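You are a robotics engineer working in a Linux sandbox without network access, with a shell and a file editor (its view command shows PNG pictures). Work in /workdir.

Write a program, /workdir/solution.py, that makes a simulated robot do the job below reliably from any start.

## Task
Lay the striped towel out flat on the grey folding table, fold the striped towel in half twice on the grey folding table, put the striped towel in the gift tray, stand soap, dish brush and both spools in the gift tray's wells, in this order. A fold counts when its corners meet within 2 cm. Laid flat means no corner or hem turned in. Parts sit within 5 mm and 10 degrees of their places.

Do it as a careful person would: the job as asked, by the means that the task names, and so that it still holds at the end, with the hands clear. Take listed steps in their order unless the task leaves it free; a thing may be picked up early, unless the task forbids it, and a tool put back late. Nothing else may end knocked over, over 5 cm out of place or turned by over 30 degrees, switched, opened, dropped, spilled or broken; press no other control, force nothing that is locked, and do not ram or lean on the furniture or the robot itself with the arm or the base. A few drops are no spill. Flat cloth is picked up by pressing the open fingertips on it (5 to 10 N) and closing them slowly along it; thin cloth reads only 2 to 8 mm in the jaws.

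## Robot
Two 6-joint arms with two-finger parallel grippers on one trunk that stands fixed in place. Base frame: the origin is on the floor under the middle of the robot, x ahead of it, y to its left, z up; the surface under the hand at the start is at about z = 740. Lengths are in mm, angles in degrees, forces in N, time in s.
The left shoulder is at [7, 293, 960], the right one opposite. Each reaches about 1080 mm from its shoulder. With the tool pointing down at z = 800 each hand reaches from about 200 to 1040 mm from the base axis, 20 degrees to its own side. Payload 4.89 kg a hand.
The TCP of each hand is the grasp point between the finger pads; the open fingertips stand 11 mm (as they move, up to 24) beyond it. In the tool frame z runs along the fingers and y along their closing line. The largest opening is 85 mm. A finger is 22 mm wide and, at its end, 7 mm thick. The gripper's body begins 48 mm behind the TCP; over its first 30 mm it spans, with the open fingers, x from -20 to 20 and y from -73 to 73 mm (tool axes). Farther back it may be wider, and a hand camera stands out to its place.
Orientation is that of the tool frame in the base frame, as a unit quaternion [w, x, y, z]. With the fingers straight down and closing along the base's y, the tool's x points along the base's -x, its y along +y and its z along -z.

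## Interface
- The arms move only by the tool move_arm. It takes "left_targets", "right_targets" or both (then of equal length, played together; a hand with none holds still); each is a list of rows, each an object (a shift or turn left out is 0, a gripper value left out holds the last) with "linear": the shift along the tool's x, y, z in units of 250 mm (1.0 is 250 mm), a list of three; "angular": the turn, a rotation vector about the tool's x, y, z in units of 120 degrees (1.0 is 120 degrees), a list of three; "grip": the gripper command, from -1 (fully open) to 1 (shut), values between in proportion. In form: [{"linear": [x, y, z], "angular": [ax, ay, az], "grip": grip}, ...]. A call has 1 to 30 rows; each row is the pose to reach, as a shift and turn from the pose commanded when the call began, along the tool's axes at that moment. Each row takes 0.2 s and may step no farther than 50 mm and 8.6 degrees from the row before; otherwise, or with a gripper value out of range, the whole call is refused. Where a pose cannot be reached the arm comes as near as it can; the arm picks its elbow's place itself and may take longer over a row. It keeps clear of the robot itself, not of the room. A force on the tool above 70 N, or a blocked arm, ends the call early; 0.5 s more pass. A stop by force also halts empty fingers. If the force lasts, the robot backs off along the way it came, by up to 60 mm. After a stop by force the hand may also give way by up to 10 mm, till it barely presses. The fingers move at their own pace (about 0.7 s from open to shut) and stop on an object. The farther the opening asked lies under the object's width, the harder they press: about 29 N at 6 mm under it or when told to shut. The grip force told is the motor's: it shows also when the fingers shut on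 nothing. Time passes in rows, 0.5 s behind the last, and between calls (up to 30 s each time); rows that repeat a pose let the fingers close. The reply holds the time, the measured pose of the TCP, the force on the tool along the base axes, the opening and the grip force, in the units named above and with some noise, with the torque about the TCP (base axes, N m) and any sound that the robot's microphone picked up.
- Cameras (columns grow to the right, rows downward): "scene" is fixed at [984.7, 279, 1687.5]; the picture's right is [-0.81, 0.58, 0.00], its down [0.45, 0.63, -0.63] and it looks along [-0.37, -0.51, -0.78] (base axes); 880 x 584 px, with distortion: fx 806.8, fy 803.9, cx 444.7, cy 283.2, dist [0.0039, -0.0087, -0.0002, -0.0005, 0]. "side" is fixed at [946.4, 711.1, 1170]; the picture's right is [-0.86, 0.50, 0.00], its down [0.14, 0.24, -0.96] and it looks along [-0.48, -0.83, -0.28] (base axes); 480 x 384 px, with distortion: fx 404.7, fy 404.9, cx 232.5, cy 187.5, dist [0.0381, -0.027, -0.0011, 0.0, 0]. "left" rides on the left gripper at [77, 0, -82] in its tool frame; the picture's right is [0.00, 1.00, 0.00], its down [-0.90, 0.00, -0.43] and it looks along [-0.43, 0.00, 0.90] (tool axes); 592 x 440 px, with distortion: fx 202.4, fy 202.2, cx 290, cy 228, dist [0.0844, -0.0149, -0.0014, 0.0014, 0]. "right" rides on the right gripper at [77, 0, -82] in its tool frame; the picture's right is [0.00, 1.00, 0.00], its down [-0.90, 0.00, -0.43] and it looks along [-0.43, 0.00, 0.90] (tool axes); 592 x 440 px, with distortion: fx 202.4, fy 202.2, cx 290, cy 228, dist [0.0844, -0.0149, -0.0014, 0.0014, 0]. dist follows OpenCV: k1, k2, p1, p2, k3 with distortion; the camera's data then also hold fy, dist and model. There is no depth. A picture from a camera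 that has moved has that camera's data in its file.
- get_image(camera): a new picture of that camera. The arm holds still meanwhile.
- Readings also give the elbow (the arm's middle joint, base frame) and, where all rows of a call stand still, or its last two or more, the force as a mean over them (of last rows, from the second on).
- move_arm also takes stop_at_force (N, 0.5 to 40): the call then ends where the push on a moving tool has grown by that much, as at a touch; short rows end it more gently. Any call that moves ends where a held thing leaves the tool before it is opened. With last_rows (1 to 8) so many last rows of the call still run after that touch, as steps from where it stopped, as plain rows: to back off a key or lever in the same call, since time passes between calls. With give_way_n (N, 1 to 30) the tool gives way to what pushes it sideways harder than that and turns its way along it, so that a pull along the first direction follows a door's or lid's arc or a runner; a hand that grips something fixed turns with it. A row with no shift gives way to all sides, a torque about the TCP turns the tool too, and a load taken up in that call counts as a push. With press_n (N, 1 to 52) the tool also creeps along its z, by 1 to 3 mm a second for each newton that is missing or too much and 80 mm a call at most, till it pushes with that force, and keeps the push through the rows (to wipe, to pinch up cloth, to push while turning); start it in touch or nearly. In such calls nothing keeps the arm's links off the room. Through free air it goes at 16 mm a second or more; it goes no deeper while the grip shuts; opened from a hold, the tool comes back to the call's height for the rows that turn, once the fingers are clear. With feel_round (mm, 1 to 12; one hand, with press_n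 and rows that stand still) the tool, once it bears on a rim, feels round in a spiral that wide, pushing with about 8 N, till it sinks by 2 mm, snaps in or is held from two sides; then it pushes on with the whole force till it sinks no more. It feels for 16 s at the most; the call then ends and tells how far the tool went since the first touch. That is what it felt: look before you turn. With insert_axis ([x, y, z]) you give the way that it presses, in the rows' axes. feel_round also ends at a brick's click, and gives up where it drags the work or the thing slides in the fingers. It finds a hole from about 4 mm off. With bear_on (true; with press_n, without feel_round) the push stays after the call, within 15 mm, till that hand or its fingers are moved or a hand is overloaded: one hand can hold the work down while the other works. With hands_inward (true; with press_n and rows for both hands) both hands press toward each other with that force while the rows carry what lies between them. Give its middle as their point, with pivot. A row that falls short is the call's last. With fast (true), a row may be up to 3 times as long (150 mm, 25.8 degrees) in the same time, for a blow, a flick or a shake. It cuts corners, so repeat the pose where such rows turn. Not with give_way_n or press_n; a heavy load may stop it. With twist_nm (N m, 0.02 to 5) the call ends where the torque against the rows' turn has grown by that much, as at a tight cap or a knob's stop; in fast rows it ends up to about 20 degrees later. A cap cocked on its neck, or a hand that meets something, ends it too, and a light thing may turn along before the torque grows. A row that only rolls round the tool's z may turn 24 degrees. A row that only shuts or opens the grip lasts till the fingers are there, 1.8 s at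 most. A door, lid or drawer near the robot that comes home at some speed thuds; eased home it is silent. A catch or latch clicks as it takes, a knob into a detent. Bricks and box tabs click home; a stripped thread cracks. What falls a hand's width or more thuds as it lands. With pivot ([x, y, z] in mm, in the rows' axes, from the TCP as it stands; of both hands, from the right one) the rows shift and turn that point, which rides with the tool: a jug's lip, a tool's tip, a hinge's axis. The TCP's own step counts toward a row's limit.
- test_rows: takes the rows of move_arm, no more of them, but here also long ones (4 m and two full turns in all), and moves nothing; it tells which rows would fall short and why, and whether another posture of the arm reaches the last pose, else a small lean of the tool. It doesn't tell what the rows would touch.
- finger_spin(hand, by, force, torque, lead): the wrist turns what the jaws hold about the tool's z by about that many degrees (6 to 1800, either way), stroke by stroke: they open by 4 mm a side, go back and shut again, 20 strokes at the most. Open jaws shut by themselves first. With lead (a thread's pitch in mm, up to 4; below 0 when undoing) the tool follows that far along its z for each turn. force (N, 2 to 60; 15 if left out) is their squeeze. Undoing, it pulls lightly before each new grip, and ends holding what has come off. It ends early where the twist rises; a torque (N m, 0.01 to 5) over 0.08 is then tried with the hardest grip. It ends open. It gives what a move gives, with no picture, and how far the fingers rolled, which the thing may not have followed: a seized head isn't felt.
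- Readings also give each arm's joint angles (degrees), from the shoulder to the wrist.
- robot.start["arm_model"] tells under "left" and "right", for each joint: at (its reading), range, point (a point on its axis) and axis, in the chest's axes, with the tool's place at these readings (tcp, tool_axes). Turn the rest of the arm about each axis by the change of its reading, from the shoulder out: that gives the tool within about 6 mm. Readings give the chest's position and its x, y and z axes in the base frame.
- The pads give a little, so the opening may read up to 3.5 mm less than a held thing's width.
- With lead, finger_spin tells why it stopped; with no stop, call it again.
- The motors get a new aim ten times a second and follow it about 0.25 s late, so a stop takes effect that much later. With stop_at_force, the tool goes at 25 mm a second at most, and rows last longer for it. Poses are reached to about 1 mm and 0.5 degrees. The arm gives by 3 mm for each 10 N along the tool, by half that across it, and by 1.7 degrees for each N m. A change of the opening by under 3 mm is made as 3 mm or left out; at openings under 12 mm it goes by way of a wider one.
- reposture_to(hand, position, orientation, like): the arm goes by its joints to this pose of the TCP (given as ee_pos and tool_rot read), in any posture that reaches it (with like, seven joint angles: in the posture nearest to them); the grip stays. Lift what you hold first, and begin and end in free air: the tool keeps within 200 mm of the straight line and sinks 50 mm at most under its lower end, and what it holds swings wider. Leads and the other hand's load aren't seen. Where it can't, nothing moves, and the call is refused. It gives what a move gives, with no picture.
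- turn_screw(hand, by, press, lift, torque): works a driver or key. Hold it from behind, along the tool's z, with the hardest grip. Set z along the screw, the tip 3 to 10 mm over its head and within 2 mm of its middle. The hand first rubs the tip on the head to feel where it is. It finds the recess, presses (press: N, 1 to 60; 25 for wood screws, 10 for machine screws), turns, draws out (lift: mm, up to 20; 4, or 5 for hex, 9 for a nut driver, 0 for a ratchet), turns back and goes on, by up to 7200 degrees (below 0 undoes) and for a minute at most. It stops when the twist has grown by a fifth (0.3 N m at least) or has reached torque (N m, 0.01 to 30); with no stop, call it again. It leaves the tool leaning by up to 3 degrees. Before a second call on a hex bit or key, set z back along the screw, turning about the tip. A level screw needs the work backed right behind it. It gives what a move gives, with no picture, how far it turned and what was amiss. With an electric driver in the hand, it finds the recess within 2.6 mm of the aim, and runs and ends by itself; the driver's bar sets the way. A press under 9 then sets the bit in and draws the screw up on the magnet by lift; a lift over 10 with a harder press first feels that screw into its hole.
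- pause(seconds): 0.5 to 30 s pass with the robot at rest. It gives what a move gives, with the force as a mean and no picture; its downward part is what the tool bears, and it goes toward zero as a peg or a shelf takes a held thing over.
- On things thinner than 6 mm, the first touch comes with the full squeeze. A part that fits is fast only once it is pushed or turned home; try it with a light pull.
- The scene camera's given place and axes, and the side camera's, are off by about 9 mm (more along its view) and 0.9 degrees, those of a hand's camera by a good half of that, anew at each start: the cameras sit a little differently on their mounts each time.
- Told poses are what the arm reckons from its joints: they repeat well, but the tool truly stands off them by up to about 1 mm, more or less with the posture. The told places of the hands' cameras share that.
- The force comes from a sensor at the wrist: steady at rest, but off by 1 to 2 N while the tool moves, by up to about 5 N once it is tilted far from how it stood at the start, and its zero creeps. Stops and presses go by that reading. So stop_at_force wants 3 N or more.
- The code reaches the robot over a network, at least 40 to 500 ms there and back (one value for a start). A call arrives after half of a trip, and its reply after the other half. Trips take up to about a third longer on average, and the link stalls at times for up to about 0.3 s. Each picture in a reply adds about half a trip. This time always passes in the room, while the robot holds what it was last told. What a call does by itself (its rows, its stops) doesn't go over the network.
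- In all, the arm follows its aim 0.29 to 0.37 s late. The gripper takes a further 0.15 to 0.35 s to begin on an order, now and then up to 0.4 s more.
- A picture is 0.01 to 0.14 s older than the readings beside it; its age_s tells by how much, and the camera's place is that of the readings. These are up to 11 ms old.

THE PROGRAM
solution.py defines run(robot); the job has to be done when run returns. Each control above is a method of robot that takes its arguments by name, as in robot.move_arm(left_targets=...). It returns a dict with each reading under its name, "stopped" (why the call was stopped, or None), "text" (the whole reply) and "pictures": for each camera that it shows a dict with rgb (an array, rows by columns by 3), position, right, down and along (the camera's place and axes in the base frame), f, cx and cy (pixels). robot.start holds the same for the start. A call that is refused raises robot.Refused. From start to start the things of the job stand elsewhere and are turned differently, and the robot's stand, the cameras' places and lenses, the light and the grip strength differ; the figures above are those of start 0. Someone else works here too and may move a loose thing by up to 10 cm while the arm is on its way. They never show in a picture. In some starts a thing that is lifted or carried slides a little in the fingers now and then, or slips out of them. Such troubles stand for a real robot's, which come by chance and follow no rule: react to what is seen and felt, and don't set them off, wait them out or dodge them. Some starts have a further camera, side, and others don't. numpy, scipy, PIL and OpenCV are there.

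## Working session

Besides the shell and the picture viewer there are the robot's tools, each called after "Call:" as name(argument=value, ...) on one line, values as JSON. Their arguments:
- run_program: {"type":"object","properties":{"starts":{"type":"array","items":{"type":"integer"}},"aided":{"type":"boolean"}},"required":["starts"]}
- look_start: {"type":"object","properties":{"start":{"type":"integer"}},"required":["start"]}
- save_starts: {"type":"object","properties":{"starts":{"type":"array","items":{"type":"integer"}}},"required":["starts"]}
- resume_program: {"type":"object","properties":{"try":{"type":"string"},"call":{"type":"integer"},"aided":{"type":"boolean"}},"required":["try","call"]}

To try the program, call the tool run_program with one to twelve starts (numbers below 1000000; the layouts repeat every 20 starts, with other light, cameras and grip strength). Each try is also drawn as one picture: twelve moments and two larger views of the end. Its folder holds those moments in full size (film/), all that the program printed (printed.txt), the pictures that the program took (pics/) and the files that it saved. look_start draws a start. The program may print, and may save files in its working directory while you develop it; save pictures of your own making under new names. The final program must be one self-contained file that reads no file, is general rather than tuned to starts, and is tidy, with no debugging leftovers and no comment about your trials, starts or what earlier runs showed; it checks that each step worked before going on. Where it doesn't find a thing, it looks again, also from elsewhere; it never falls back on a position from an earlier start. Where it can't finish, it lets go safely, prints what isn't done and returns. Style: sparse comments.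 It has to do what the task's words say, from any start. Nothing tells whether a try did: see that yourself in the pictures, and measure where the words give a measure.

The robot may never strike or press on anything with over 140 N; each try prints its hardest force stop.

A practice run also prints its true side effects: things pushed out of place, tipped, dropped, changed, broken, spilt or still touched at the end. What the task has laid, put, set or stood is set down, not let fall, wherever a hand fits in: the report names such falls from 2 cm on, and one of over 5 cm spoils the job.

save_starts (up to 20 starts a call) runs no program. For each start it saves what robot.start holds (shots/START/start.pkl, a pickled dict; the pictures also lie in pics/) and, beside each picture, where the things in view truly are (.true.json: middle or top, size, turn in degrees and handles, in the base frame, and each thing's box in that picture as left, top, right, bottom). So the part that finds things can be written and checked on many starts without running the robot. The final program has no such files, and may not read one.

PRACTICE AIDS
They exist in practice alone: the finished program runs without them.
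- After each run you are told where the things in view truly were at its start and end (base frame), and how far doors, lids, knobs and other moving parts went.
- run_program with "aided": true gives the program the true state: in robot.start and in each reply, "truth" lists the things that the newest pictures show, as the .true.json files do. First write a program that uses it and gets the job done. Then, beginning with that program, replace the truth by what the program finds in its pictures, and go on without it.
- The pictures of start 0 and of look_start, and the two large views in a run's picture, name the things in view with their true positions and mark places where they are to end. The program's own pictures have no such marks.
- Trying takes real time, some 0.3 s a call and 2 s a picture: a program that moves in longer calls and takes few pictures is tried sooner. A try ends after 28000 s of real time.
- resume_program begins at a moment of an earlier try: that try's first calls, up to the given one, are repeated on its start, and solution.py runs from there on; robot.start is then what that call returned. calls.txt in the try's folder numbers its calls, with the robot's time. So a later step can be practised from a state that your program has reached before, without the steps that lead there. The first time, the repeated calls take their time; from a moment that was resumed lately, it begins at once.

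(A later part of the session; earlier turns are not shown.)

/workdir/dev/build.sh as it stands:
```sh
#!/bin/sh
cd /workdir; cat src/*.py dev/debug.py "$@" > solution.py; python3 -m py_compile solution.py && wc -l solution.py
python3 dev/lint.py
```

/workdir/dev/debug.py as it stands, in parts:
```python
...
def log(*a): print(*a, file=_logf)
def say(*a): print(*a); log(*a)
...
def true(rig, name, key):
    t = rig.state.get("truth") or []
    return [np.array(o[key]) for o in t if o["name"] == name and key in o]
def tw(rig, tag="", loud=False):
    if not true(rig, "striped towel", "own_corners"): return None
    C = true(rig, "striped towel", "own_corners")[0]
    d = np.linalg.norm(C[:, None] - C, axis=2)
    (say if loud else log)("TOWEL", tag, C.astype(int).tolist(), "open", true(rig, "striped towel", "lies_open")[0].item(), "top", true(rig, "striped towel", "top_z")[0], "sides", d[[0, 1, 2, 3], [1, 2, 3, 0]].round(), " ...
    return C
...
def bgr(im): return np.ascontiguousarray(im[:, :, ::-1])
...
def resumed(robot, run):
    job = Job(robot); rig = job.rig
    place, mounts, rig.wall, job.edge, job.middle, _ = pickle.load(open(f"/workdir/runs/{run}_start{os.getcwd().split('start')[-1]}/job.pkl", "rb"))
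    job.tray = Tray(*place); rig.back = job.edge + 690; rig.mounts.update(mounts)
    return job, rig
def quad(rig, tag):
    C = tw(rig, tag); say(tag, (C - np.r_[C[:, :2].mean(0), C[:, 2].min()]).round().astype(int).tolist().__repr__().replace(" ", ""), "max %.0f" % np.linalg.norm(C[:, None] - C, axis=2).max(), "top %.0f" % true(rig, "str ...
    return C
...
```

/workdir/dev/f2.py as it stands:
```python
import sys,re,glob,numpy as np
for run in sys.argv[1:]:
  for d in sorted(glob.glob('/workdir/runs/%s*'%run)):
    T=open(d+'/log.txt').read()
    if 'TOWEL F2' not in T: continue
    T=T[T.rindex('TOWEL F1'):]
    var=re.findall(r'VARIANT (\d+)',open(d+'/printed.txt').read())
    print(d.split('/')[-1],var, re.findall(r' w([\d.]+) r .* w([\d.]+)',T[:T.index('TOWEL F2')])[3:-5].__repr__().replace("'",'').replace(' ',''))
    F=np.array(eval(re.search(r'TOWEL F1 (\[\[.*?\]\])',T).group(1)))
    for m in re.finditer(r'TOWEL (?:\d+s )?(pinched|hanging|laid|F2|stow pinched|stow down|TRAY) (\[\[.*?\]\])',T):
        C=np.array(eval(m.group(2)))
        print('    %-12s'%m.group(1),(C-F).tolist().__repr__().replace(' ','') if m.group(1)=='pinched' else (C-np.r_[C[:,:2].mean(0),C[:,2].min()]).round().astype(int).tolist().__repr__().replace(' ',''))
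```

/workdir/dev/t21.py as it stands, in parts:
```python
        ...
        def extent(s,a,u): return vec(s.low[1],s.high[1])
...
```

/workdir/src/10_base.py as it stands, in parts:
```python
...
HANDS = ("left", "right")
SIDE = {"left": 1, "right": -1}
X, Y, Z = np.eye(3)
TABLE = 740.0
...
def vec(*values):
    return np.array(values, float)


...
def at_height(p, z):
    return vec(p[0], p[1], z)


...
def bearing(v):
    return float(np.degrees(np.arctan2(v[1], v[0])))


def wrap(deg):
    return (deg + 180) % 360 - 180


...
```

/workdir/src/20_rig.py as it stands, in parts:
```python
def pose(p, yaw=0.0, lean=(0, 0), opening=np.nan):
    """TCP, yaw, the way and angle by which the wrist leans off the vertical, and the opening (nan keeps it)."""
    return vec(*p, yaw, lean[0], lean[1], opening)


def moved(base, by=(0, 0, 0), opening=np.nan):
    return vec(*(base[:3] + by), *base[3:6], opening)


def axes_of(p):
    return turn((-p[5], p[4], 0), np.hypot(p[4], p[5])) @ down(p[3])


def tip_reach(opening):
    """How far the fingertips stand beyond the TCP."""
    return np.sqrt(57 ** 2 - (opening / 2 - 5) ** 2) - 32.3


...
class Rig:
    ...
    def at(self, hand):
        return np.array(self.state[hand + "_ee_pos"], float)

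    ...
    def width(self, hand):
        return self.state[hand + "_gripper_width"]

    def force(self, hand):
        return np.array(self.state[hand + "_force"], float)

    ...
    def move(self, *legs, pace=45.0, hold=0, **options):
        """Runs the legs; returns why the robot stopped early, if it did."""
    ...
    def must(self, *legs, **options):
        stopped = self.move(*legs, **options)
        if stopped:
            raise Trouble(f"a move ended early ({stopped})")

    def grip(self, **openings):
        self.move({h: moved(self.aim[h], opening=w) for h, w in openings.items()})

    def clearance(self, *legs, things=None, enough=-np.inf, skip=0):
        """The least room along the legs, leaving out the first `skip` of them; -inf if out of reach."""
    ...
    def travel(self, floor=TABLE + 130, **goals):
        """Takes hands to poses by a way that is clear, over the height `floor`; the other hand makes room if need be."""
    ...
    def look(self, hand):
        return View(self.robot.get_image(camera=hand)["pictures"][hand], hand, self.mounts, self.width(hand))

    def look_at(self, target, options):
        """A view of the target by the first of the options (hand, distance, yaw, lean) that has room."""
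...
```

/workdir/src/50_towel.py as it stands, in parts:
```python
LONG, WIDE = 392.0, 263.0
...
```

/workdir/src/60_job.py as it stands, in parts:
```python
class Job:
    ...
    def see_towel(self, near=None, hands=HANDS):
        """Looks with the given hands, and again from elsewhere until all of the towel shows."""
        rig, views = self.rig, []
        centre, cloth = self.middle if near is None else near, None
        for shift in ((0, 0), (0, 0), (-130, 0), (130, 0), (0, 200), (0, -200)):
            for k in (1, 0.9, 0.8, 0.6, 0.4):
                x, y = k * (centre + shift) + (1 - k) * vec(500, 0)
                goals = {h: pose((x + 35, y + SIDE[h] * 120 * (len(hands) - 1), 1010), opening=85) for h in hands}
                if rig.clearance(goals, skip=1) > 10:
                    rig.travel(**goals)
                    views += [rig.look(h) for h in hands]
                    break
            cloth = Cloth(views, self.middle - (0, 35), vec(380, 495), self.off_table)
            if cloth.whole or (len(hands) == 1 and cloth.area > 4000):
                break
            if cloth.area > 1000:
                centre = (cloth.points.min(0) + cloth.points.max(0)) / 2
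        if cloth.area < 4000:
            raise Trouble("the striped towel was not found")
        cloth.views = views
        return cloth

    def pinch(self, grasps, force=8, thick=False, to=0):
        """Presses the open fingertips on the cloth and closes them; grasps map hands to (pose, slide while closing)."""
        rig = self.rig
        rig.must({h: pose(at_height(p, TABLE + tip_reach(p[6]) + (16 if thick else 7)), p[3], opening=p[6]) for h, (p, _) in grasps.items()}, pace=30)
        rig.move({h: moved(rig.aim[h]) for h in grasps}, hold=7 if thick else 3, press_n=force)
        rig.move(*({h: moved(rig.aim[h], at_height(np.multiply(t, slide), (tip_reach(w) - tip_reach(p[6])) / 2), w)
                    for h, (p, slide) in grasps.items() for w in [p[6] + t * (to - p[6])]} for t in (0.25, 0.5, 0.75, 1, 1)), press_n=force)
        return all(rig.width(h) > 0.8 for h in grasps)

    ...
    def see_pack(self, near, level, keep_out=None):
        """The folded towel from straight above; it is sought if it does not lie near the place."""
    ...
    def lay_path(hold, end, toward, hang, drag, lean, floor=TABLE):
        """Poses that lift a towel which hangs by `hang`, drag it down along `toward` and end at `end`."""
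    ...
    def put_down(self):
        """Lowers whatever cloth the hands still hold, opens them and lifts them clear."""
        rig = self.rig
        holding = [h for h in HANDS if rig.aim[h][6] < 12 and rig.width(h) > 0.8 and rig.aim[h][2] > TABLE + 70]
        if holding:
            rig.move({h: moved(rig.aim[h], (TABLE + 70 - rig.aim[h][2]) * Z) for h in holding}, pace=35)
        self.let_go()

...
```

```bash
cd /workdir; python3 dev/f2.py 031 | head -90
```

```text
031_start0 [] [(66.5,66.5),(6.5,4.4),(6.0,3.6),(4.8,3.2),(24.0,24.5)]
    pinched      [[-28,3,0],[-31,1,0],[32,0,0],[32,0,0]]
    hanging      [[2,0,1],[15,-1,14],[-11,3,4],[-7,-1,0]]
    laid         [[6,0,1],[-8,0,7],[-2,2,0],[3,-2,0]]
    F2           [[7,0,1],[-7,0,8],[-2,2,0],[3,-2,0]]
    stow pinched [[6,-1,1],[-8,1,7],[-2,1,0],[4,-2,0]]
    TRAY         [[-8,1,0],[42,-2,0],[-24,-3,0],[-10,5,1]]
031_start1 [] [(67.6,67.6),(5.3,5.5),(5.3,3.7),(4.4,3.7),(24.4,24.4)]
    pinched      [[34,3,0],[33,3,0],[-27,0,0],[-29,0,-1]]
    hanging      [[-8,6,0],[-5,3,2],[5,-8,0],[8,0,16]]
    laid         [[-4,7,0],[5,1,0],[7,-9,4],[-9,0,6]]
    F2           [[-4,7,0],[4,1,0],[8,-9,4],[-8,0,6]]
    stow pinched [[-4,8,0],[4,2,0],[8,-10,3],[-10,-2,6]]
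    TRAY         [[-2,10,0],[8,1,0],[10,-10,3],[-16,0,9]]
031_start11 [] [(67.2,67.2),(5.3,3.6),(4.8,3.1),(4.8,3.1),(23.5,24.4)]
    pinched      [[34,1,0],[34,1,0],[-30,0,0],[-30,0,1]]
    hanging      [[-6,4,0],[-20,-2,7],[22,4,15],[4,-6,12]]
    laid         [[8,2,1],[-1,2,0],[-4,2,6],[-4,-5,5]]
    F2           [[8,2,1],[0,2,0],[-4,2,6],[-3,-5,5]]
    stow pinched [[8,2,4],[-1,3,0],[-2,0,9],[-4,-4,7]]
    TRAY         [[6,2,1],[4,1,0],[-4,1,9],[-6,-3,6]]
031_start12 [] [(68.0,68.0),(4.0,7.3),(4.0,3.5),(4.0,3.5),(24.0,24.4)]
    pinched      [[34,3,0],[34,3,0],[-26,0,0],[-30,0,0]]
    hanging      [[-12,6,10],[-15,-2,0],[12,-4,5],[16,-2,17]]
    laid         [[-10,8,5],[6,0,0],[8,-4,1],[-4,-4,9]]
    F2           [[-10,8,5],[7,-1,0],[8,-4,1],[-5,-3,10]]
    stow pinched [[-10,8,5],[7,-1,0],[8,-4,1],[-6,-2,9]]
    TRAY         [[-36,11,5],[-16,-6,5],[0,-3,0],[54,-2,0]]
031_start3 [] [(68.0,68.0),(6.3,4.0),(4.4,4.0),(4.4,3.6),(24.4,23.5)]
    pinched      [[30,0,0],[31,0,0],[-30,1,0],[-28,0,0]]
    hanging      [[-5,-11,0],[-8,-4,13],[9,10,31],[4,4,27]]
    laid         [[18,-14,0],[-4,-6,0],[-8,14,4],[-6,6,0]]
    F2           [[18,-15,0],[-4,-6,0],[-8,14,4],[-6,7,0]]
    stow pinched [[18,-16,0],[-4,-6,0],[-8,14,4],[-6,7,0]]
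    TRAY         [[16,-20,2],[-39,-10,0],[17,22,15],[7,8,8]]
031_start6 [] [(67.7,68.0),(4.3,8.8),(4.3,3.6),(4.3,3.6),(24.5,23.6)]
    pinched      [[33,5,0],[33,4,0],[-36,5,0],[-41,3,0]]
    hanging      [[-12,9,13],[-12,-3,0],[6,0,23],[18,-5,23]]
    laid         [[-6,9,1],[12,-2,0],[-1,-1,4],[-5,-5,6]]
    F2           [[-6,9,0],[12,-2,0],[0,-2,4],[-5,-5,7]]
    stow pinched [[-6,10,0],[12,-2,0],[1,-2,4],[-6,-6,7]]
    TRAY         [[-6,8,0],[10,2,0],[0,0,3],[-4,-8,6]]
031_start8 [] [(67.7,67.7),(4.0,4.0),(4.0,3.6),(4.0,3.6),(24.0,23.6)]
    pinched      [[33,1,0],[33,1,0],[-37,5,1],[-34,1,-1]]
    hanging      [[-8,6,5],[-2,0,0],[-4,-2,8],[13,-5,18]]
    laid         [[-8,8,0],[10,0,5],[6,-6,3],[-8,-4,15]]
    F2           [[-8,9,0],[9,1,4],[6,-6,3],[-8,-3,15]]
    stow pinched [[-7,8,0],[9,1,3],[6,-5,2],[-7,-4,15]]
    TRAY         [[-11,10,0],[9,0,4],[9,-8,2],[-7,-4,13]]
```

```bash
cd /workdir; for r in 019 020 021 022 023 024 025 026 027 028 029 030; do for d in runs/${r}_*; do grep -H "FOLD\|F1\|F2" $d/printed.txt | cut -c6-200; done; done | head -90
```

```text
019_start0/printed.txt:460 FOLD1 01 [21. 14.] 32 [5. 2.] 03 [265.   0.] 12 [249. -12.] top 752.0
019_start0/printed.txt:497 FOLD2 01 [-27.  91.] 32 [69. 81.] 03 [14. 18.] 12 [110.   8.] top 777.0
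019_start12/printed.txt:223 FOLD1 01 [-7.  1.] 32 [-14.  -2.] 03 [-256.    7.] 12 [-263.    4.] top 761.0
019_start12/printed.txt:258 FOLD2 01 [-6.  7.] 32 [-10.  -5.] 03 [-6. -4.] 12 [-10. -16.] top 760.0
019_start13/printed.txt:490 FOLD1 01 [-10.   0.] 32 [-8. -3.] 03 [-265.    3.] 12 [-263.    0.] top 753.0
019_start13/printed.txt:527 FOLD2 01 [12. -2.] 32 [ 10. -10.] 03 [-15.   2.] 12 [-17.  -6.] top 762.0
019_start16/printed.txt:393 FOLD1 01 [-7.  3.] 32 [-5.  0.] 03 [-267.    5.] 12 [-265.    2.] top 754.0
019_start16/printed.txt:429 FOLD2 01 [-16.  31.] 32 [-31.  29.] 03 [-3.  6.] 12 [-18.   4.] top 764.0
019_start18/printed.txt:528 FOLD1 01 [ 6. -3.] 32 [ 6. -3.] 03 [264.  -1.] 12 [264.  -1.] top 753.0
019_start18/printed.txt:562 FOLD2 01 [ 59. -59.] 32 [-40. -68.] 03 [113.   5.] 12 [14. -4.] top 777.0
019_start19/printed.txt:237 FOLD1 01 [5. 3.] 32 [14. -1.] 03 [257.   2.] 12 [266.  -2.] top 758.0
019_start19/printed.txt:270 FOLD2 01 [-7.  9.] 32 [-38. -13.] 03 [28. 10.] 12 [ -3. -12.] top 768.0
019_start2/printed.txt:234 FOLD1 01 [-3.  2.] 32 [-3.  2.] 03 [-263.    3.] 12 [-263.    3.] top 754.0
019_start2/printed.txt:272 FOLD2 01 [-8.  5.] 32 [-4. -4.] 03 [-11.   5.] 12 [-7. -4.] top 759.0
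019_start3/printed.txt:330 FOLD1 01 [8. 0.] 32 [7. 0.] 03 [264.  -2.] 12 [263.  -2.] top 751.0
019_start3/printed.txt:364 FOLD2 01 [15. -2.] 32 [-6. -5.] 03 [29. -3.] 12 [ 8. -6.] top 759.0
019_start5/printed.txt:156 FOLD1 01 [10.  5.] 32 [11.  0.] 03 [264.   0.] 12 [265.  -5.] top 751.0
019_start5/printed.txt:193 FOLD2 01 [-6. 13.] 32 [-21.   7.] 03 [20.  1.] 12 [ 5. -5.] top 772.0
019_start9/printed.txt:202 FOLD1 01 [-4.  1.] 32 [-6.  3.] 03 [-264.    0.] 12 [-266.    2.] top 753.0
019_start9/printed.txt:238 FOLD2 01 [-6.  4.] 32 [-11.  -1.] 03 [-8.  8.] 12 [-13.   3.] top 757.0
022_start5/printed.txt:158 FOLD1 True [2. 4.] [ 6. 12.] len 389.00514135419854 397.0062971792765
022_start5/printed.txt:190 FOLD2 [[-4, 10, 1], [17, 0, 5], [15, -16, 1], [-29, 6, 1]] max 50 top 762.0 w [85.2, 85.2]
023_start9/printed.txt:196 FOLD1 True [-1. 11.] [12.  4.] len 396.32310051270036 389.01670915270466
023_start9/printed.txt:229 FOLD2 [[9, -3, 1], [-2, -14, 1], [-2, -17, 5], [-4, 35, 1]] max 52 top 764.0 w [85.1, 85.1]
024_start2/printed.txt:228 FOLD1 True [7. 0.] [-7. -4.] len 394.2600664536037 390.0461511154802
024_start2/printed.txt:263 FOLD2 [[6, 4, 4], [-20, -18, 3], [14, 0, 7], [0, 14, 1]] max 38 top 766.0 w [85.3, 85.3]
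029_start9/printed.txt:214 FOLD1 01 [-3.  2.] 32 [-4. 12.] 03 [-266.    1.] 12 [-267.   11.] top 755.0
029_start9/printed.txt:FOLD2 [[0,2,0],[3,-1,3],[6,-3,8],[-10,2,9]] max 17 top 762 w 85.1 85.1
```

```bash
cd /workdir; python3 -c "import mujoco" 2>&1 | tail -1; for s in 40 46 48 51 57 59 63 72 73; do echo "== $s"; grep -m1 "^F1" runs/044_start$s/printed.txt | cut -c1-170; t=$(grep -B6 -m1 "TOWEL F1" runs/044_start$s/log.txt | grep -o "^  \[[0-9.]*" | tail -1 | tr -d ' ['); echo "t=$t"; awk -v t=$t '$2>=t-0.05 && n<2 {print; n++}' runs/044_start$s/calls.txt; done; cat dev/e8.py; grep -l "(20" runs/0[23]*/printed.txt | head
```

```text
== 40
F1 size [196.7 270.6] ang 89 true [[-12,-275,3],[-1,-264,4],[2,-1,1],[2,-9,1]] hem -1.0/0.89 -1.0/0.92 max 274
t=320.4
168 320.4 s move_arm
169 320.4 s get_image
== 46
F1 size [194.5 265.8] ang 90 true [[-1,-265,2],[0,-262,1],[-6,0,1],[-3,-2,9]] hem -1.0/0.90 -0.5/0.94 max 265
t=196.5
109 196.5 s move_arm
110 196.6 s get_image
== 48
F1 size [195.1 265.7] ang 90 true [[-1,-3,1],[0,-2,5],[-1,-267,2],[-4,-269,1]] hem -4.5/0.90 -4.5/0.92 max 267
t=250.4
110 250.4 s move_arm
111 250.5 s get_image
== 51
F1 size [195.2 266.6] ang 90 true [[1,-268,8],[1,-263,3],[-4,3,1],[-3,-2,9]] hem -1.0/0.86 -1.5/0.95 max 271
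t=190.7
97 190.7 s move_arm
98 191.0 s get_image
== 57
F1 size [194.2 266.8] ang 91 true [[1,-267,8],[1,-266,1],[-6,0,1],[-7,-5,9]] hem -1.5/0.84 -2.0/0.95 max 267
t=303.9
149 303.9 s move_arm
150 304.0 s get_image
== 59
F1 size [196. 266.] ang 90 true [[-3,-1,2],[0,-3,1],[-4,-269,1],[0,-265,1]] hem -2.0/0.90 -3.0/0.91 max 268
t=206.5
103 206.5 s move_arm
104 206.8 s get_image
== 63
F1 size [195. 266.] ang 90 true [[-5,-2,16],[-1,-3,1],[-3,-269,3],[-2,-261,3]] hem -0.5/0.84 -1.5/0.92 max 267
t=468.2
248 468.2 s move_arm
249 468.3 s get_image
== 72
F1 size [194.2 266. ] ang 91 true [[0,-268,2],[0,-263,1],[-4,2,4],[-3,-2,6]] hem -2.0/0.81 -2.0/0.95 max 270
t=237.6
137 237.6 s move_arm
138 237.8 s get_image
== 73
F1 size [195.  265.6] ang 90 true [[1,-268,3],[-2,-265,1],[-5,0,1],[0,-2,8]] hem -1.5/0.91 -1.5/0.97 max 268
t=206.1
103 206.1 s move_arm
104 206.3 s get_image
def run(robot):
    job, rig = resumed(robot, "019")
    rig.move({"left": moved(rig.aim["left"])})
    for w, f, kind in ((20, 3, 0), (20, 7, 0), (26, 3, 0), (26, 7, 1), (32, 3, 0), (32, 7, 1), (20, 3, 1), (38, 3, 0)):
        C = tw(rig, "start")
        P = [C[:2].mean(0)[:2], C[2:].mean(0)[:2]]; P.sort(key=lambda p: p[0]); d = unit(P[1] - P[0]); way = vec(d[1], -d[0])
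        spots = {"right": P[0] + 28 * way + 14 * d, "left": P[1] + 28 * way - 14 * d}
        for h in HANDS:
            hold = {h: pose(at_height(spots[h], TABLE + 40), 90 * kind, opening=w)}
            if kind: hold[h][:2] += 14 * d * (1 if h == "right" else -1)
            rig.travel(**{**rig.HOME, h: moved(hold[h], 40 * Z, w)})
            job.pinch({h: (hold[h], (0, 0))}, f)
            w0 = rig.width(h); p = moved(rig.aim[h])
            rig.move({h: moved(p, 45 * Z)}, pace=20, hold=2)
            rig.look(HANDS[h == "left"]); rig.move({h: moved(rig.aim[h])})
            say(w, f, kind, h, "w %.1f %.1f" % (w0, rig.width(h)), "z", tw(rig)[:, 2] - 740)
            rig.move({h: moved(p, 3 * Z)}, pace=20); rig.move({h: moved(rig.aim[h])}, hold=2, press_n=4)
            rig.move(*({h: moved(rig.aim[h], opening=o)} for o in (w / 2, w + 4, w + 4)), press_n=4)
            rig.move({h: moved(rig.aim[h], 50 * Z)})
```

```bash
cd /workdir; cat > dev/x2.py <<'E'
class Lab:
    """fold-2 experiments from a resumed state"""
    def __init__(s, robot, run="044"):
        s.job, s.rig = resumed(robot, run); s.t0 = time.time()
        s.rig.move({"left": moved(s.rig.aim["left"])})
        C = tw(s.rig); c = true(s.rig, "striped towel", "corners")[0][:, :2].mean(0)
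        s.pack = s.job.see_pack(c, TABLE + 5); s.label()
    def label(s):
        C = tw(s.rig, "F1"); top = (0, 3) if C[[0, 3], 2].sum() > C[[1, 2], 2].sum() else (1, 2); low = (1, 2) if top == (0, 3) else (0, 3)
        near = lambda p: sorted(p, key=lambda i: C[i, 0])
        s.order = [near(top)[0], near(low)[0], near(low)[1], near(top)[1]]
        s.last = C[s.order]
    def show(s, tag, delta=False):
        C = tw(s.rig, tag)[s.order]
        D = C - s.last if delta else C - np.r_[C[:, :2].mean(0), C[:, 2].min()]
        d = C[:, None] - C
        say("%-9s" % tag, D.round().astype(int).tolist().__repr__().replace(" ", ""), "" if delta else "xy %.0f 3d %.0f" % (np.linalg.norm(d[..., :2], axis=2).max(), np.linalg.norm(d, axis=2).max()),
            "top %.0f" % (true(s.rig, "striped towel", "top_z")[0] - 740), "w", *[round(s.rig.width(h), 1) for h in HANDS])
        s.last = C
        return C
    def fold2(s, opening=66, force=12, to=0, stages=1, inset=22, far=170, bias=3, slant=0, lean=40, drag=55):
        job, rig, pack = s.job, s.rig, s.pack
        places = [pack.at(u, pack.extent(1, u).mean() + bias + k * slant / 2) for u, k in ((pack.high[0] - inset, 1), (pack.high[0] - far, -1))]
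        half, toward, centre = WIDE / 2 + 7, -X[:2], vec(max(job.middle[0], 600), job.middle[1])
        hold = {h: pose(at_height(p, TABLE + 40), wrap(2 * bearing(pack.along)) / 2, opening=opening) for h, p in zip(HANDS, places)}
        best = None
        for turns in product((0, -180, 180), repeat=2):
            H = {h: p + pose(0 * Z, t, (0, 0), 0) for (h, p), t in zip(hold.items(), turns)}
            path = job.lay_path(H, centre + (half / 2 - 7) * toward, toward, half - opening / 2 + 5, drag, lean)
            path.append({h: moved(p, -45 * axes_of(p)[:, 2]) for h, p in path[-1].items()})
            room = rig.clearance(H, *path, skip=1, enough=3)
            if best is None or room > best[0] + 3: best = room, H, path
        room, hold, path = best
        log("room", room, hold)
        rig.travel(**{h: moved(p, 50 * Z, opening) for h, p in hold.items()})
        if stages > 1:
            job.pinch({h: (p, (0, 0)) for h, p in hold.items()}, force, True, 14)
            rig.move({h: moved(rig.aim[h], 3 * Z, 80) for h in HANDS})
        job.pinch({h: (p, (0, 0)) for h, p in hold.items()}, force, True, to); s.show("pinched", True)
        rig.move(*path[:2], pace=25, hold=6); s.show("hanging")
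        rig.move(*path[2:-1], pace=22); s.show("laid")
        rig.grip(left=24, right=24); rig.move(path[-1], pace=15); job.put_down(); s.show("F2")
    def rub(s, hand, xy, shift, force, opening=0, yaw=0, tag=""):
        rig = s.rig
        p = pose(at_height(xy, TABLE + tip_reach(opening) + 12), yaw, opening=opening)
        rig.must({hand: moved(p, 40 * Z, opening)}, {hand: p}, pace=30)
        rig.move({hand: p}, hold=int(6 + 22 / force), press_n=force)
        z = rig.at(hand)[2] - tip_reach(opening) - TABLE
        rig.move({hand: moved(rig.aim[hand], at_height(shift, 0))}, pace=4, hold=2, press_n=force)
        f = rig.force(hand)
        rig.move({hand: moved(rig.aim[hand], 40 * Z)})
        s.show("rub %s %s %.1fN z%.1f f%s" % (tag, shift, force, z, f), True)
E
cat > dev/e15.py <<'E'
def run(robot):
    lab = Lab(robot); rig = lab.rig
    lab.fold2(82, 10, 0, 2)
    c = lab.last[:, :2].mean(0)
    rig.travel(left=pose((c[0] - 40, c[1] - 50, 850), 0, opening=0), right=rig.HOME["right"])
    for f, shift in ((1, (10, 0)), (1.5, (0, 10)), (3, (10, 0)), (3, (0, -10)), (8, (-10, 0))):
        c = lab.last[:, :2].mean(0)
        lab.rub("left", c - (40, 50), shift, f)
    lab.show("end"); say("real %.0f" % (time.time() - lab.t0))
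E
sh dev/build.sh dev/x2.py dev/e15.py
```

```text
1526 solution.py
ATTR? self two_stage 1131
ATTR? self second 1151
ATTR? self stow_to 1170
```

Call:
resume_program(try="044_start51", call=98, aided=true)

```text
start 51: the program ran to its end; ended at 275 s after 38 calls; force stops 0; side effects: none; picture: runs/045_start51/film.png
truly, at the start (base frame, mm): striped towel middle [518.0, 6.0, 762.0], its own corners [[488.0, 132.0, 741.0], [568.0, 45.0, 741.0], [446.0, -28.0, 750.0], [547.0, 80.0, 774.0]], 25% lying open; grey folding table top [688.0, 103.0, 740.0], turned -90.0 degrees; gift tray top [508.0, -262.0, 745.0], turned -90.0 degrees; round soap middle [736.0, -474.0, 757.0], turned -164.0 degrees; dish brush middle [517.0, -532.0, 771.0], turned -169.0 degrees; yarn spool middle [383.0, -456.0, 765.0], turned 178.0 degrees; yarn spool middle [502.0, -453.0, 765.0], turned -135.0 degrees; gift tray middle [542.0, -262.0, 752.0], turned -90.0 degrees
truly, at the end (base frame, mm): striped towel middle [572.0, 126.0, 744.0], its own corners [[638.0, 220.0, 741.0], [643.0, 217.0, 741.0], [645.0, 213.0, 744.0], [630.0, 213.0, 753.0]], 26% lying open; grey folding table top [688.0, 103.0, 740.0], turned -90.0 degrees; gift tray top [508.0, -262.0, 745.0], turned -90.0 degrees; round soap middle [736.0, -474.0, 757.0], turned -164.0 degrees; dish brush middle [517.0, -532.0, 771.0], turned -169.0 degrees; yarn spool middle [383.0, -456.0, 765.0], turned 178.0 degrees; yarn spool middle [502.0, -453.0, 765.0], turned -135.0 degrees; gift tray middle [542.0, -262.0, 752.0], turned -90.0 degrees; yellow baby jumper middle [878.0, 479.0, 765.0], its own corners (two of the hem, then the upper outer ends) [[837.0, 550.0, 742.0], [944.0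, 368.0, 745.0], [929.0, 508.0, 744.0], [921.0, 507.0, 741.0]], the middle of its top edge [915.0, 535.0, 755.0], 21% lying open
truly, parts that move: right window handle turns from 0 (shut) to 90 (open) degrees: 0 at the start, 0 to 0 on the way, 0 at the end
pinched   [[57,2,0],[57,2,0],[-50,1,0],[-57,-1,-1]]  top 42 w 8.7 7.1
hanging   [[-19,4,1],[-14,0,0],[16,-2,3],[16,-2,18]] xy 36 3d 39 top 171 w 8.7 6.8
laid      [[-2,4,0],[4,2,0],[6,-2,4],[-8,-4,9]] xy 14 3d 16 top 51 w 8.1 6.5
F2        [[-2,4,0],[4,1,0],[6,-3,3],[-8,-3,12]] xy 15 3d 17 top 16 w 49.9 50.8
rub  (10, 0) 1.0N z3.9 f[-0.9  0.1  1.5] [[10,-1,0],[11,-2,0],[10,-2,1],[10,-1,0]]  top 16 w 0.0 50.8
rub  (0, 10) 1.5N z3.0 f[ 0.1 -0.8  1. ] [[-1,9,0],[-2,10,0],[-1,10,0],[-1,10,0]]  top 16 w 0.0 50.8
rub  (10, 0) 3.0N z2.7 f[-1.3 -0.2  2.9] [[10,-1,0],[10,-2,0],[9,-2,0],[9,-2,0]]  top 16 w 0.0 50.8
rub  (0, -10) 3.0N z2.7 f[-0.9  1.6  3.6] [[1,-9,0],[1,-9,0],[1,-9,-1],[1,-9,0]]  top 16 w 0.0 50.8
rub  (-10, 0) 8.0N z2.2 f[ 2.4 -0.2  8.1] [[-9,0,0],[-9,1,0],[-9,1,0],[-9,0,0]]  top 16 w 0.0 50.8
end       [[-1,4,0],[4,1,0],[6,-3,3],[-9,-3,12]] xy 15 3d 18 top 16 w 0.0 50.8
real 168
```

```bash
cd /workdir; grep room runs/045_start51/log.txt | cut -c1-250; python3 - <<'E'
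import re
s=open('dev/x2.py').read()
s=s.replace('''        s.last = C
        return C''','''        s.last = C
        if s.pics and not delta or tag == "pinched" and s.pics: cv2.imwrite("x_%s.png" % tag, bgr(s.rig.look("left").rgb))
        return C''')
s=s.replace('''    def __init__(s, robot, run="044"):''','''    pics = False
    def __init__(s, robot, run="044"):''')
s=s.replace("if best is None or room > best[0] + 3:","room = min(room, 12) + 5 * (abs(wrap(H['left'][3] + 90)) < 20)\n            if best is None or room > best[0] + 3:")
open('dev/x2.py','w').write(s)
E
cat > dev/e15.py <<'E'
def run(robot):
    lab = Lab(robot); rig = lab.rig; lab.pics = True
    lab.fold2(66, 10, 0, 1)
    c = lab.last[:, :2].mean(0)
    v = rig.look_at(vec(c[0] - 85, c[1], 745), [("left", d, -90, (0, k)) for d in (125, 140) for k in (35, 25, 10)])
    if v: cv2.imwrite("x_side.png", bgr(v.rgb))
    say("real %.0f" % (time.time() - lab.t0))
E
sh dev/build.sh dev/x2.py dev/e15.py
```

```text
room 4.001051521612304 {'left': array([565., 210., 780., -90.,   0.,   0.,  82.]), 'right': array([564.,  62., 780.,  90.,   0.,   0.,  82.])}
1527 solution.py
ATTR? self two_stage 1131
ATTR? self second 1151
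ATTR? self stow_to 1170
```

Call:
resume_program(try="044_start51", call=98, aided=true)

```text
start 51: the program ran to its end; ended at 229 s after 19 calls; force stops 0; side effects: none; picture: runs/046_start51/film.png
truly, at the start (base frame, mm): striped towel middle [518.0, 6.0, 762.0], its own corners [[488.0, 132.0, 741.0], [568.0, 45.0, 741.0], [446.0, -28.0, 750.0], [547.0, 80.0, 774.0]], 25% lying open; grey folding table top [688.0, 103.0, 740.0], turned -90.0 degrees; gift tray top [508.0, -262.0, 745.0], turned -90.0 degrees; round soap middle [736.0, -474.0, 757.0], turned -164.0 degrees; dish brush middle [517.0, -532.0, 771.0], turned -169.0 degrees; yarn spool middle [383.0, -456.0, 765.0], turned 178.0 degrees; yarn spool middle [502.0, -453.0, 765.0], turned -135.0 degrees; gift tray middle [542.0, -262.0, 752.0], turned -90.0 degrees
truly, at the end (base frame, mm): striped towel middle [590.0, 126.0, 744.0], its own corners [[644.0, 224.0, 741.0], [651.0, 222.0, 741.0], [659.0, 221.0, 742.0], [646.0, 223.0, 752.0]], 26% lying open; grey folding table top [688.0, 103.0, 740.0], turned -90.0 degrees; gift tray top [508.0, -262.0, 745.0], turned -90.0 degrees; round soap middle [736.0, -474.0, 757.0], turned -164.0 degrees; dish brush middle [517.0, -532.0, 771.0], turned -169.0 degrees; yarn spool middle [383.0, -456.0, 765.0], turned 178.0 degrees; yarn spool middle [502.0, -453.0, 765.0], turned -135.0 degrees; gift tray middle [542.0, -262.0, 752.0], turned -90.0 degrees; yellow baby jumper middle [878.0, 479.0, 765.0], its own corners (two of the hem, then the upper outer ends) [[837.0, 550.0, 742.0], [944.0, 368.0, 745.0], [929.0, 508.0, 744.0], [921.0, 507.0, 741.0]], the middle of its top edge [915.0, 535.0, 755.0], 21%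 lying open
pinched   [[30,0,-1],[30,0,0],[-28,2,0],[-32,1,0]]  top 30 w 5.9 3.7
hanging   [[-16,1,6],[-10,-2,5],[10,0,0],[16,2,16]] xy 32 3d 34 top 167 w 4.0 3.7
laid      [[-6,2,0],[1,0,0],[8,-2,2],[-4,0,11]] xy 14 3d 15 top 37 w 4.0 3.7
F2        [[-6,2,0],[1,0,0],[9,-2,1],[-4,0,11]] xy 15 3d 17 top 17 w 49.9 50.5
real 114
```

```bash
cd /workdir; python3 - <<'E'
import cv2,glob,numpy as np
d=sorted(glob.glob('runs/046*'))[0]
ims=[cv2.imread(f'{d}/x_{t}.png') for t in ('pinched','hanging','laid','side')]
ims=[cv2.resize(i[90:400,130:460],None,fx=2,fy=2,interpolation=cv2.INTER_CUBIC) for i in ims if i is not None]
cv2.imwrite('/tmp/a.png',np.vstack([np.hstack(ims[:2]),np.hstack((ims+ims)[2:4])]))
E
```

```text
(no output)
```

View /tmp/a.png

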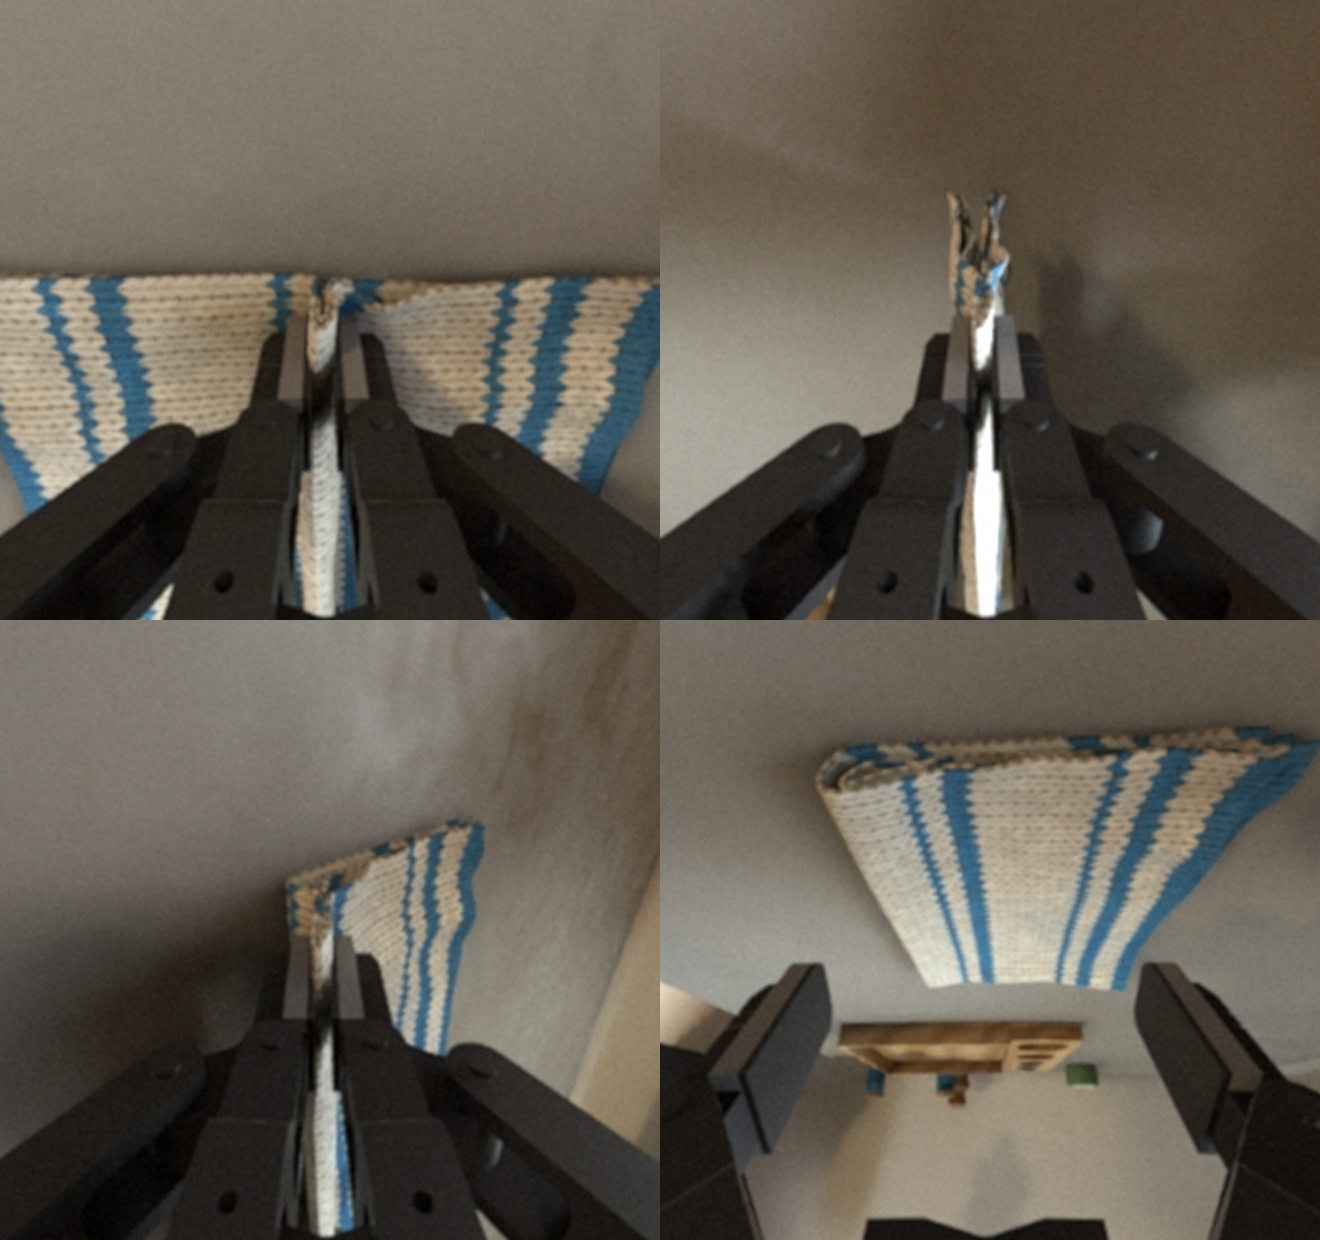

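```bash
cd /workdir; cat > dev/f4.py <<'E'
import sys,re,glob,numpy as np
np.set_printoptions(suppress=True,precision=0,linewidth=200)
rows=[]
print("%-14s F1 du n/f, dv n/f | nest B T | ev eu | du B T | z OB IB IT OT | xy 3d"%"")
for run in sys.argv[1:]:
  for d in sorted(glob.glob('/workdir/runs/%s*'%run)):
    T=open(d+'/log.txt').read()
    ev=[(m.group(1),np.array(eval(m.group(2)),float)) for m in re.finditer(r'TOWEL (FLAT|F1|F2) (\[\[.*?\]\])',T)]
    flat=F=None
    for tag,C in ev:
        if tag=='FLAT': flat=C
        elif tag=='F1': F=C
        elif F is not None:
            if flat is not None: top=(0,3) if flat[0,1]>flat[1,1] else (1,2)
            else: top=(0,3) if F[[0,3],2].sum()>F[[1,2],2].sum() else (1,2)
            low=(1,2) if top==(0,3) else (0,3)
            t=sorted(top,key=lambda i:F[i,0]); l=sorted(low,key=lambda i:F[i,0])
            o=[t[0],l[0],l[1],t[1]]; A,B=F[o],C[o]
            dd=B[:,None]-B; xy=np.linalg.norm(dd[...,:2],axis=2).max(); d3=np.linalg.norm(dd,axis=2).max()
            r=[A[0,1]-A[1,1],A[3,1]-A[2,1],A[1,0]-A[0,0],A[3,0]-A[2,0], B[1,0]-B[0,0],B[2,0]-B[3,0], (B[2,0]+B[3,0]-B[0,0]-B[1,0])/2,(B[2,1]+B[3,1]-B[0,1]-B[1,1])/2, B[0,1]-B[1,1],B[3,1]-B[2,1],*(B[:,2]-741),xy,d3]
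            var=re.findall(r'VARIANT (\d+)',open(d+'/printed.txt').read())
            print("%-14s"%(d.split('/')[-1].replace('start','')+' '+''.join(var)),"%4.0f%4.0f %4.0f%4.0f | %3.0f %3.0f | %3.0f %3.0f | %3.0f %3.0f | %3.0f%3.0f%3.0f%3.0f | %3.0f %3.0f"%tuple(r))
            if xy<45: rows.append(r)
rows=np.array(rows); print("%-14s"%"mean","%4.0f%4.0f %4.0f%4.0f | %3.0f %3.0f | %3.0f %3.0f | %3.0f %3.0f | %3.0f%3.0f%3.0f%3.0f | %3.0f %3.0f"%tuple(rows.mean(0))); print("%-14s"%"sd","%4.0f%4.0f %4.0f%4.0f | %3.0f %3.0f | %3.0f %3.0f | %3.0f %3.0f | %3.0f%3.0f%3.0f%3.0f | %3.0f %3.0f"%tuple(rows.std(0)))
E
python3 dev/f4.py 031 04
```

```text
               F1 du n/f, dv n/f | nest B T | ev eu | du B T | z OB IB IT OT | xy 3d
031_0             0   3    4  -6 |   5  14 |  -0   0 |   3   1 |   0  0  1  8 |  14  16
031_1             2   5    3  -2 |   8  16 |  -1  -8 |   6   9 |   0  0  4  6 |  19  20
031_11           -4   3   -2  -1 |   8   1 |  -8  -4 |   0   7 |   0  1  5  6 |  13  14
031_12            3   4    1  -2 |  17  13 |   3  -7 |   9   1 |   6  1  2 11 |  22  22
031_3             4  -2   -9  10 |  22   2 | -14  21 |   9   7 |   0  0  0  4 |  39  39
031_6             1   1   -1  -2 |  18   5 |  -6  -7 |  11  -3 |   0  0  4  7 |  21  21
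031_8             0   4    1  -7 |  17  14 |  -2 -10 |   8   3 |   4  8  7 19 |  21  21
044_40 4         11   0  -11   8 |  20   2 |  -2  10 |   9   3 |   0  0  4  4 |  22  22
044_46 2          0   3    2  -2 |  10  12 |  14 -10 |   2  -1 |   0  2  0 10 |  27  27
044_48 2          3   2   -2   1 | -14  93 |  48 -10 |  84 103 |   0  0  0  2 | 139 139
044_51 0          0   0    5  -5 |   1  10 |  80  76 |  -4   0 |   1  0  0  9 | 116 116
044_63 5          1  -3   -8   2 |  14   8 |   4  -8 |   1   7 |   1  0  2 17 |  19  19
044_73 1          2   5    3  -2 |  13  14 |  -0   2 |   5   7 |   0  0  2 12 |  16  20
045_51            0   1    5  -5 |   5  15 |  -2  -6 |   3   0 |   0  0  3 12 |  15  17
046_51            0   1    5  -5 |   7  13 |   5  -1 |   2   2 |   0  0  1 11 |  15  17
mean              2   2   -1  -1 |  13  10 |  -1  -2 |   5   3 |   1  1  3 10 |  20  21
sd                3   2    5   5 |   6   5 |   6   9 |   4   4 |   2  2  2  4 |   7   6
```

```bash
cd /workdir; cat > dev/f5.py <<'E'
import sys,re,glob,numpy as np
for run in sys.argv[1:]:
  for d in sorted(glob.glob('/workdir/runs/%s*'%run)):
    T=open(d+'/log.txt').read()
    if 'TOWEL F1' not in T or 'TOWEL FLAT' not in T: continue
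    T=T[T.index('TOWEL FLAT'):T.index('TOWEL F1')+200]
    ev={}
    for m in re.finditer(r'TOWEL (?:\d+s )?(FLAT|F1|pinched|hanging|laid) (\[\[.*?\]\])',T): ev.setdefault(m.group(1),np.array(eval(m.group(2)),float))
    flat=ev['FLAT']; top=(0,3) if flat[0,1]>flat[1,1] else (1,2); low=(1,2) if top==(0,3) else (0,3)
    t=sorted(top,key=lambda i:flat[i,0]); l=sorted(low,key=lambda i:flat[i,0])
    s=d.split('/')[-1].replace('start','').ljust(8)+" len %3.0f %3.0f skew %3.0f |"%(np.linalg.norm((flat[t[0]]-flat[l[0]])[:2]),np.linalg.norm((flat[t[1]]-flat[l[1]])[:2]),np.linalg.norm((flat[t[0]]-flat[l[1]])[:2])-np.linalg.norm((flat[t[1]]-flat[l[0]])[:2]))
    if 'pinched' in ev: D=ev['pinched']-flat; s+=" pinch top %3.0f %3.0f low %3.0f %3.0f dx %3.0f %3.0f |"%(*-D[t,1],*D[l,1],D[t,0].mean(),D[l,0].mean())
    if 'hanging' in ev: C=ev['hanging']; s+=" hang du %3.0f %3.0f dv %3.0f %3.0f |"%(*-(C[t,2]-C[l,2]),*(C[t,0]-C[l,0]))
    for k in ('laid','F1'):
        if k in ev: C=ev[k]; s+=" %s du %3.0f %3.0f dv %3.0f %3.0f |"%(k,*(C[t,1]-C[l,1]),*(C[t,0]-C[l,0]))
    print(s)
E
python3 dev/f5.py 031 041 042 043 044
```

```text
031_0    len 395 392 skew   4 | pinch top  15  15 low  17  15 dx   0   2 | hang du  -2  -1 dv  -4  -5 | laid du   0   3 dv  -4  -6 | F1 du   0   3 dv  -4  -6 |
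031_1    len 396 395 skew  -1 | pinch top  16  16 low  17  16 dx  -2  -0 | hang du   1  -0 dv  -6  -4 | laid du   2   5 dv  -3  -2 | F1 du   2   5 dv  -3  -2 |
031_11   len 387 393 skew   2 | pinch top  16  16 low  15  16 dx   3  -2 | hang du  -7   3 dv   1  -1 | laid du  -4   3 dv   2  -1 | F1 du  -4   3 dv   2  -1 |
031_12   len 390 393 skew  -1 | pinch top  16  17 low  17  15 dx   2   0 | hang du  -0  -0 dv  -4   0 | laid du   3   4 dv  -1  -2 | F1 du   3   4 dv  -1  -2 |
031_3    len 396 391 skew  -5 | pinch top  16  15 low  16  15 dx  -0  -1 | hang du  -0  -2 dv   9   9 | laid du   5  -2 dv   9  10 | F1 du   4  -2 dv   9  10 |
031_6    len 392 395 skew  -6 | pinch top  15  17 low  16  15 dx  -1   2 | hang du  -1  -2 dv   0   0 | laid du   2   1 dv   0  -2 | F1 du   1   1 dv   1  -2 |
031_8    len 393 390 skew  -0 | pinch top  16  16 low  16  16 dx  -2   0 | hang du   1  -1 dv  -2  -5 | laid du   0   3 dv  -1  -7 | F1 du   0   4 dv  -1  -7 |
044_40   len 392 396 skew  -7 | pinch top  15  16 low  16  17 dx  -1   0 | laid du  11   0 dv  11   8 | F1 du  11   0 dv  11   8 |
044_46   len 394 391 skew  -5 | pinch top  14  18 low  16  15 dx   2   0 | laid du  -1   3 dv  -3  -2 | F1 du  -1   3 dv  -3  -2 |
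044_48   len 390 394 skew  -3 | pinch top  14  17 low  15  16 dx   1   0 | laid du   2   1 dv   2   1 | F1 du   3   1 dv   2   1 |
044_51   len 394 392 skew   2 | pinch top  16  17 low  16  15 dx   0   2 | laid du   0   1 dv  -5  -5 | F1 du   0   1 dv  -5  -5 |
044_55   len 390 391 skew  -6 | pinch top  14  15 low  16  16 dx   5  -2 | laid du   8  34 dv   8  15 | F1 du   8  34 dv   8  14 |
044_57   len 393 390 skew   4 | pinch top  15  17 low  16  15 dx   0   2 | laid du   0  -1 dv  -1  -5 | F1 du   0  -1 dv  -1  -5 |
044_59   len 393 392 skew   4 | pinch top  15  18 low  17  14 dx   2  -1 | laid du   5  -3 dv   4   2 | F1 du   4  -3 dv   4   2 |
044_63   len 394 390 skew  -3 | pinch top  16  16 low  16  15 dx   2  -3 | laid du   1  -2 dv   8   2 | F1 du   1  -4 dv   8   1 |
044_72   len 391 395 skew   6 | pinch top  13  17 low  17  15 dx   4   2 | laid du   1   1 dv  -5  -4 | F1 du   0   1 dv  -5  -4 |
044_73   len 395 393 skew  -1 | pinch top  16  16 low  17  15 dx   0   0 | laid du   3   5 dv  -3  -2 | F1 du   3   5 dv  -3  -2 |
```

```bash
cd /workdir; python3 - <<'E'
s=open('dev/x2.py').read()
s=s.replace("s.order = [near(top)[0], near(low)[0], near(low)[1], near(top)[1]]","s.order = [near(top)[0], near(low)[0], near(low)[1], near(top)[1]]  # OB IB IT OT")
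open('dev/x2.py','w').write(s)
E
cat > dev/e15.py <<'E'
def run(robot):
    lab = Lab(robot); rig = lab.rig
    lab.fold2(66, 10, 0, 1, inset=70, far=185)
    say("real %.0f" % (time.time() - lab.t0))
E
sh dev/build.sh dev/x2.py dev/e15.py >/dev/null
```

```text
(no output)
```

Call:
resume_program(try="044_start51", call=98, aided=true)

```text
start 51: the program crashed; ended at 193 s after 3 calls; force stops 0; side effects: none; picture: runs/047_start51/film.png
truly, at the start (base frame, mm): striped towel middle [518.0, 6.0, 762.0], its own corners [[488.0, 132.0, 741.0], [568.0, 45.0, 741.0], [446.0, -28.0, 750.0], [547.0, 80.0, 774.0]], 25% lying open; grey folding table top [688.0, 103.0, 740.0], turned -90.0 degrees; gift tray top [508.0, -262.0, 745.0], turned -90.0 degrees; round soap middle [736.0, -474.0, 757.0], turned -164.0 degrees; dish brush middle [517.0, -532.0, 771.0], turned -169.0 degrees; yarn spool middle [383.0, -456.0, 765.0], turned 178.0 degrees; yarn spool middle [502.0, -453.0, 765.0], turned -135.0 degrees; gift tray middle [542.0, -262.0, 752.0], turned -90.0 degrees
truly, at the end (base frame, mm): striped towel middle [560.0, 136.0, 743.0], its own corners [[426.0, 232.0, 748.0], [431.0, 232.0, 743.0], [697.0, 228.0, 741.0], [692.0, 229.0, 749.0]], 52% lying open; grey folding table top [688.0, 103.0, 740.0], turned -90.0 degrees; gift tray top [508.0, -262.0, 745.0], turned -90.0 degrees; round soap middle [736.0, -474.0, 757.0], turned -164.0 degrees; dish brush middle [517.0, -532.0, 771.0], turned -169.0 degrees; yarn spool middle [383.0, -456.0, 765.0], turned 178.0 degrees; yarn spool middle [502.0, -453.0, 765.0], turned -135.0 degrees; folded baby jumper middle [524.0, 655.0, 802.0], turned -90.0 degrees; folded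 baby jumper middle [524.0, 651.0, 777.0], turned -89.0 degrees; folded baby jumper middle [528.0, 655.0, 752.0], turned -91.0 degrees; gift tray middle [542.0, -262.0, 752.0], turned -90.0 degrees
Traceback (most recent call last):
  File "solution.py", line 1523, in run
    lab.fold2(66, 10, 0, 1, inset=70, far=185)
    ~~~~~~~~~^^^^^^^^^^^^^^^^^^^^^^^^^^^^^^^^^
  File "solution.py", line 1503, in fold2
    rig.travel(**{h: moved(p, 50 * Z, opening) for h, p in hold.items()})
    ~~~~~~~~~~^^^^^^^^^^^^^^^^^^^^^^^^^^^^^^^^^^^^^^^^^^^^^^^^^^^^^^^^^^^
  File "solution.py", line 256, in travel
    raise Trouble("no clear way for the hands")
<run_path>.Trouble: no clear way for the hands
```

```bash
cd /workdir; python3 - <<'E'
s=open('src/60_job.py').read()
s=s.replace("(16 if thick else 7)), p[3], opening=p[6])","(16 if thick else 7)), p[3], p[4:6], p[6])")
open('src/60_job.py','w').write(s)
s=open('dev/x2.py').read()
s=s.replace("lean=40, drag=55):","lean=40, drag=55, splay=0):")
s=s.replace("            path.append({h: moved(p, -45","            H, *path = [{h: p + pose(0 * Z, 0, (0, SIDE[h] * splay), 0) for h, p in leg.items()} for leg in (H, *path)]\n            path.append({h: moved(p, -45")
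open('dev/x2.py','w').write(s)
E
cat > dev/e15.py <<'E'
def run(robot):
    lab = Lab(robot); rig = lab.rig
    lab.fold2(66, 10, 0, 1, inset=75, far=182, splay=7)
    say("real %.0f" % (time.time() - lab.t0))
E
sh dev/build.sh dev/x2.py dev/e15.py >/dev/null
```

```text
(no output)
```

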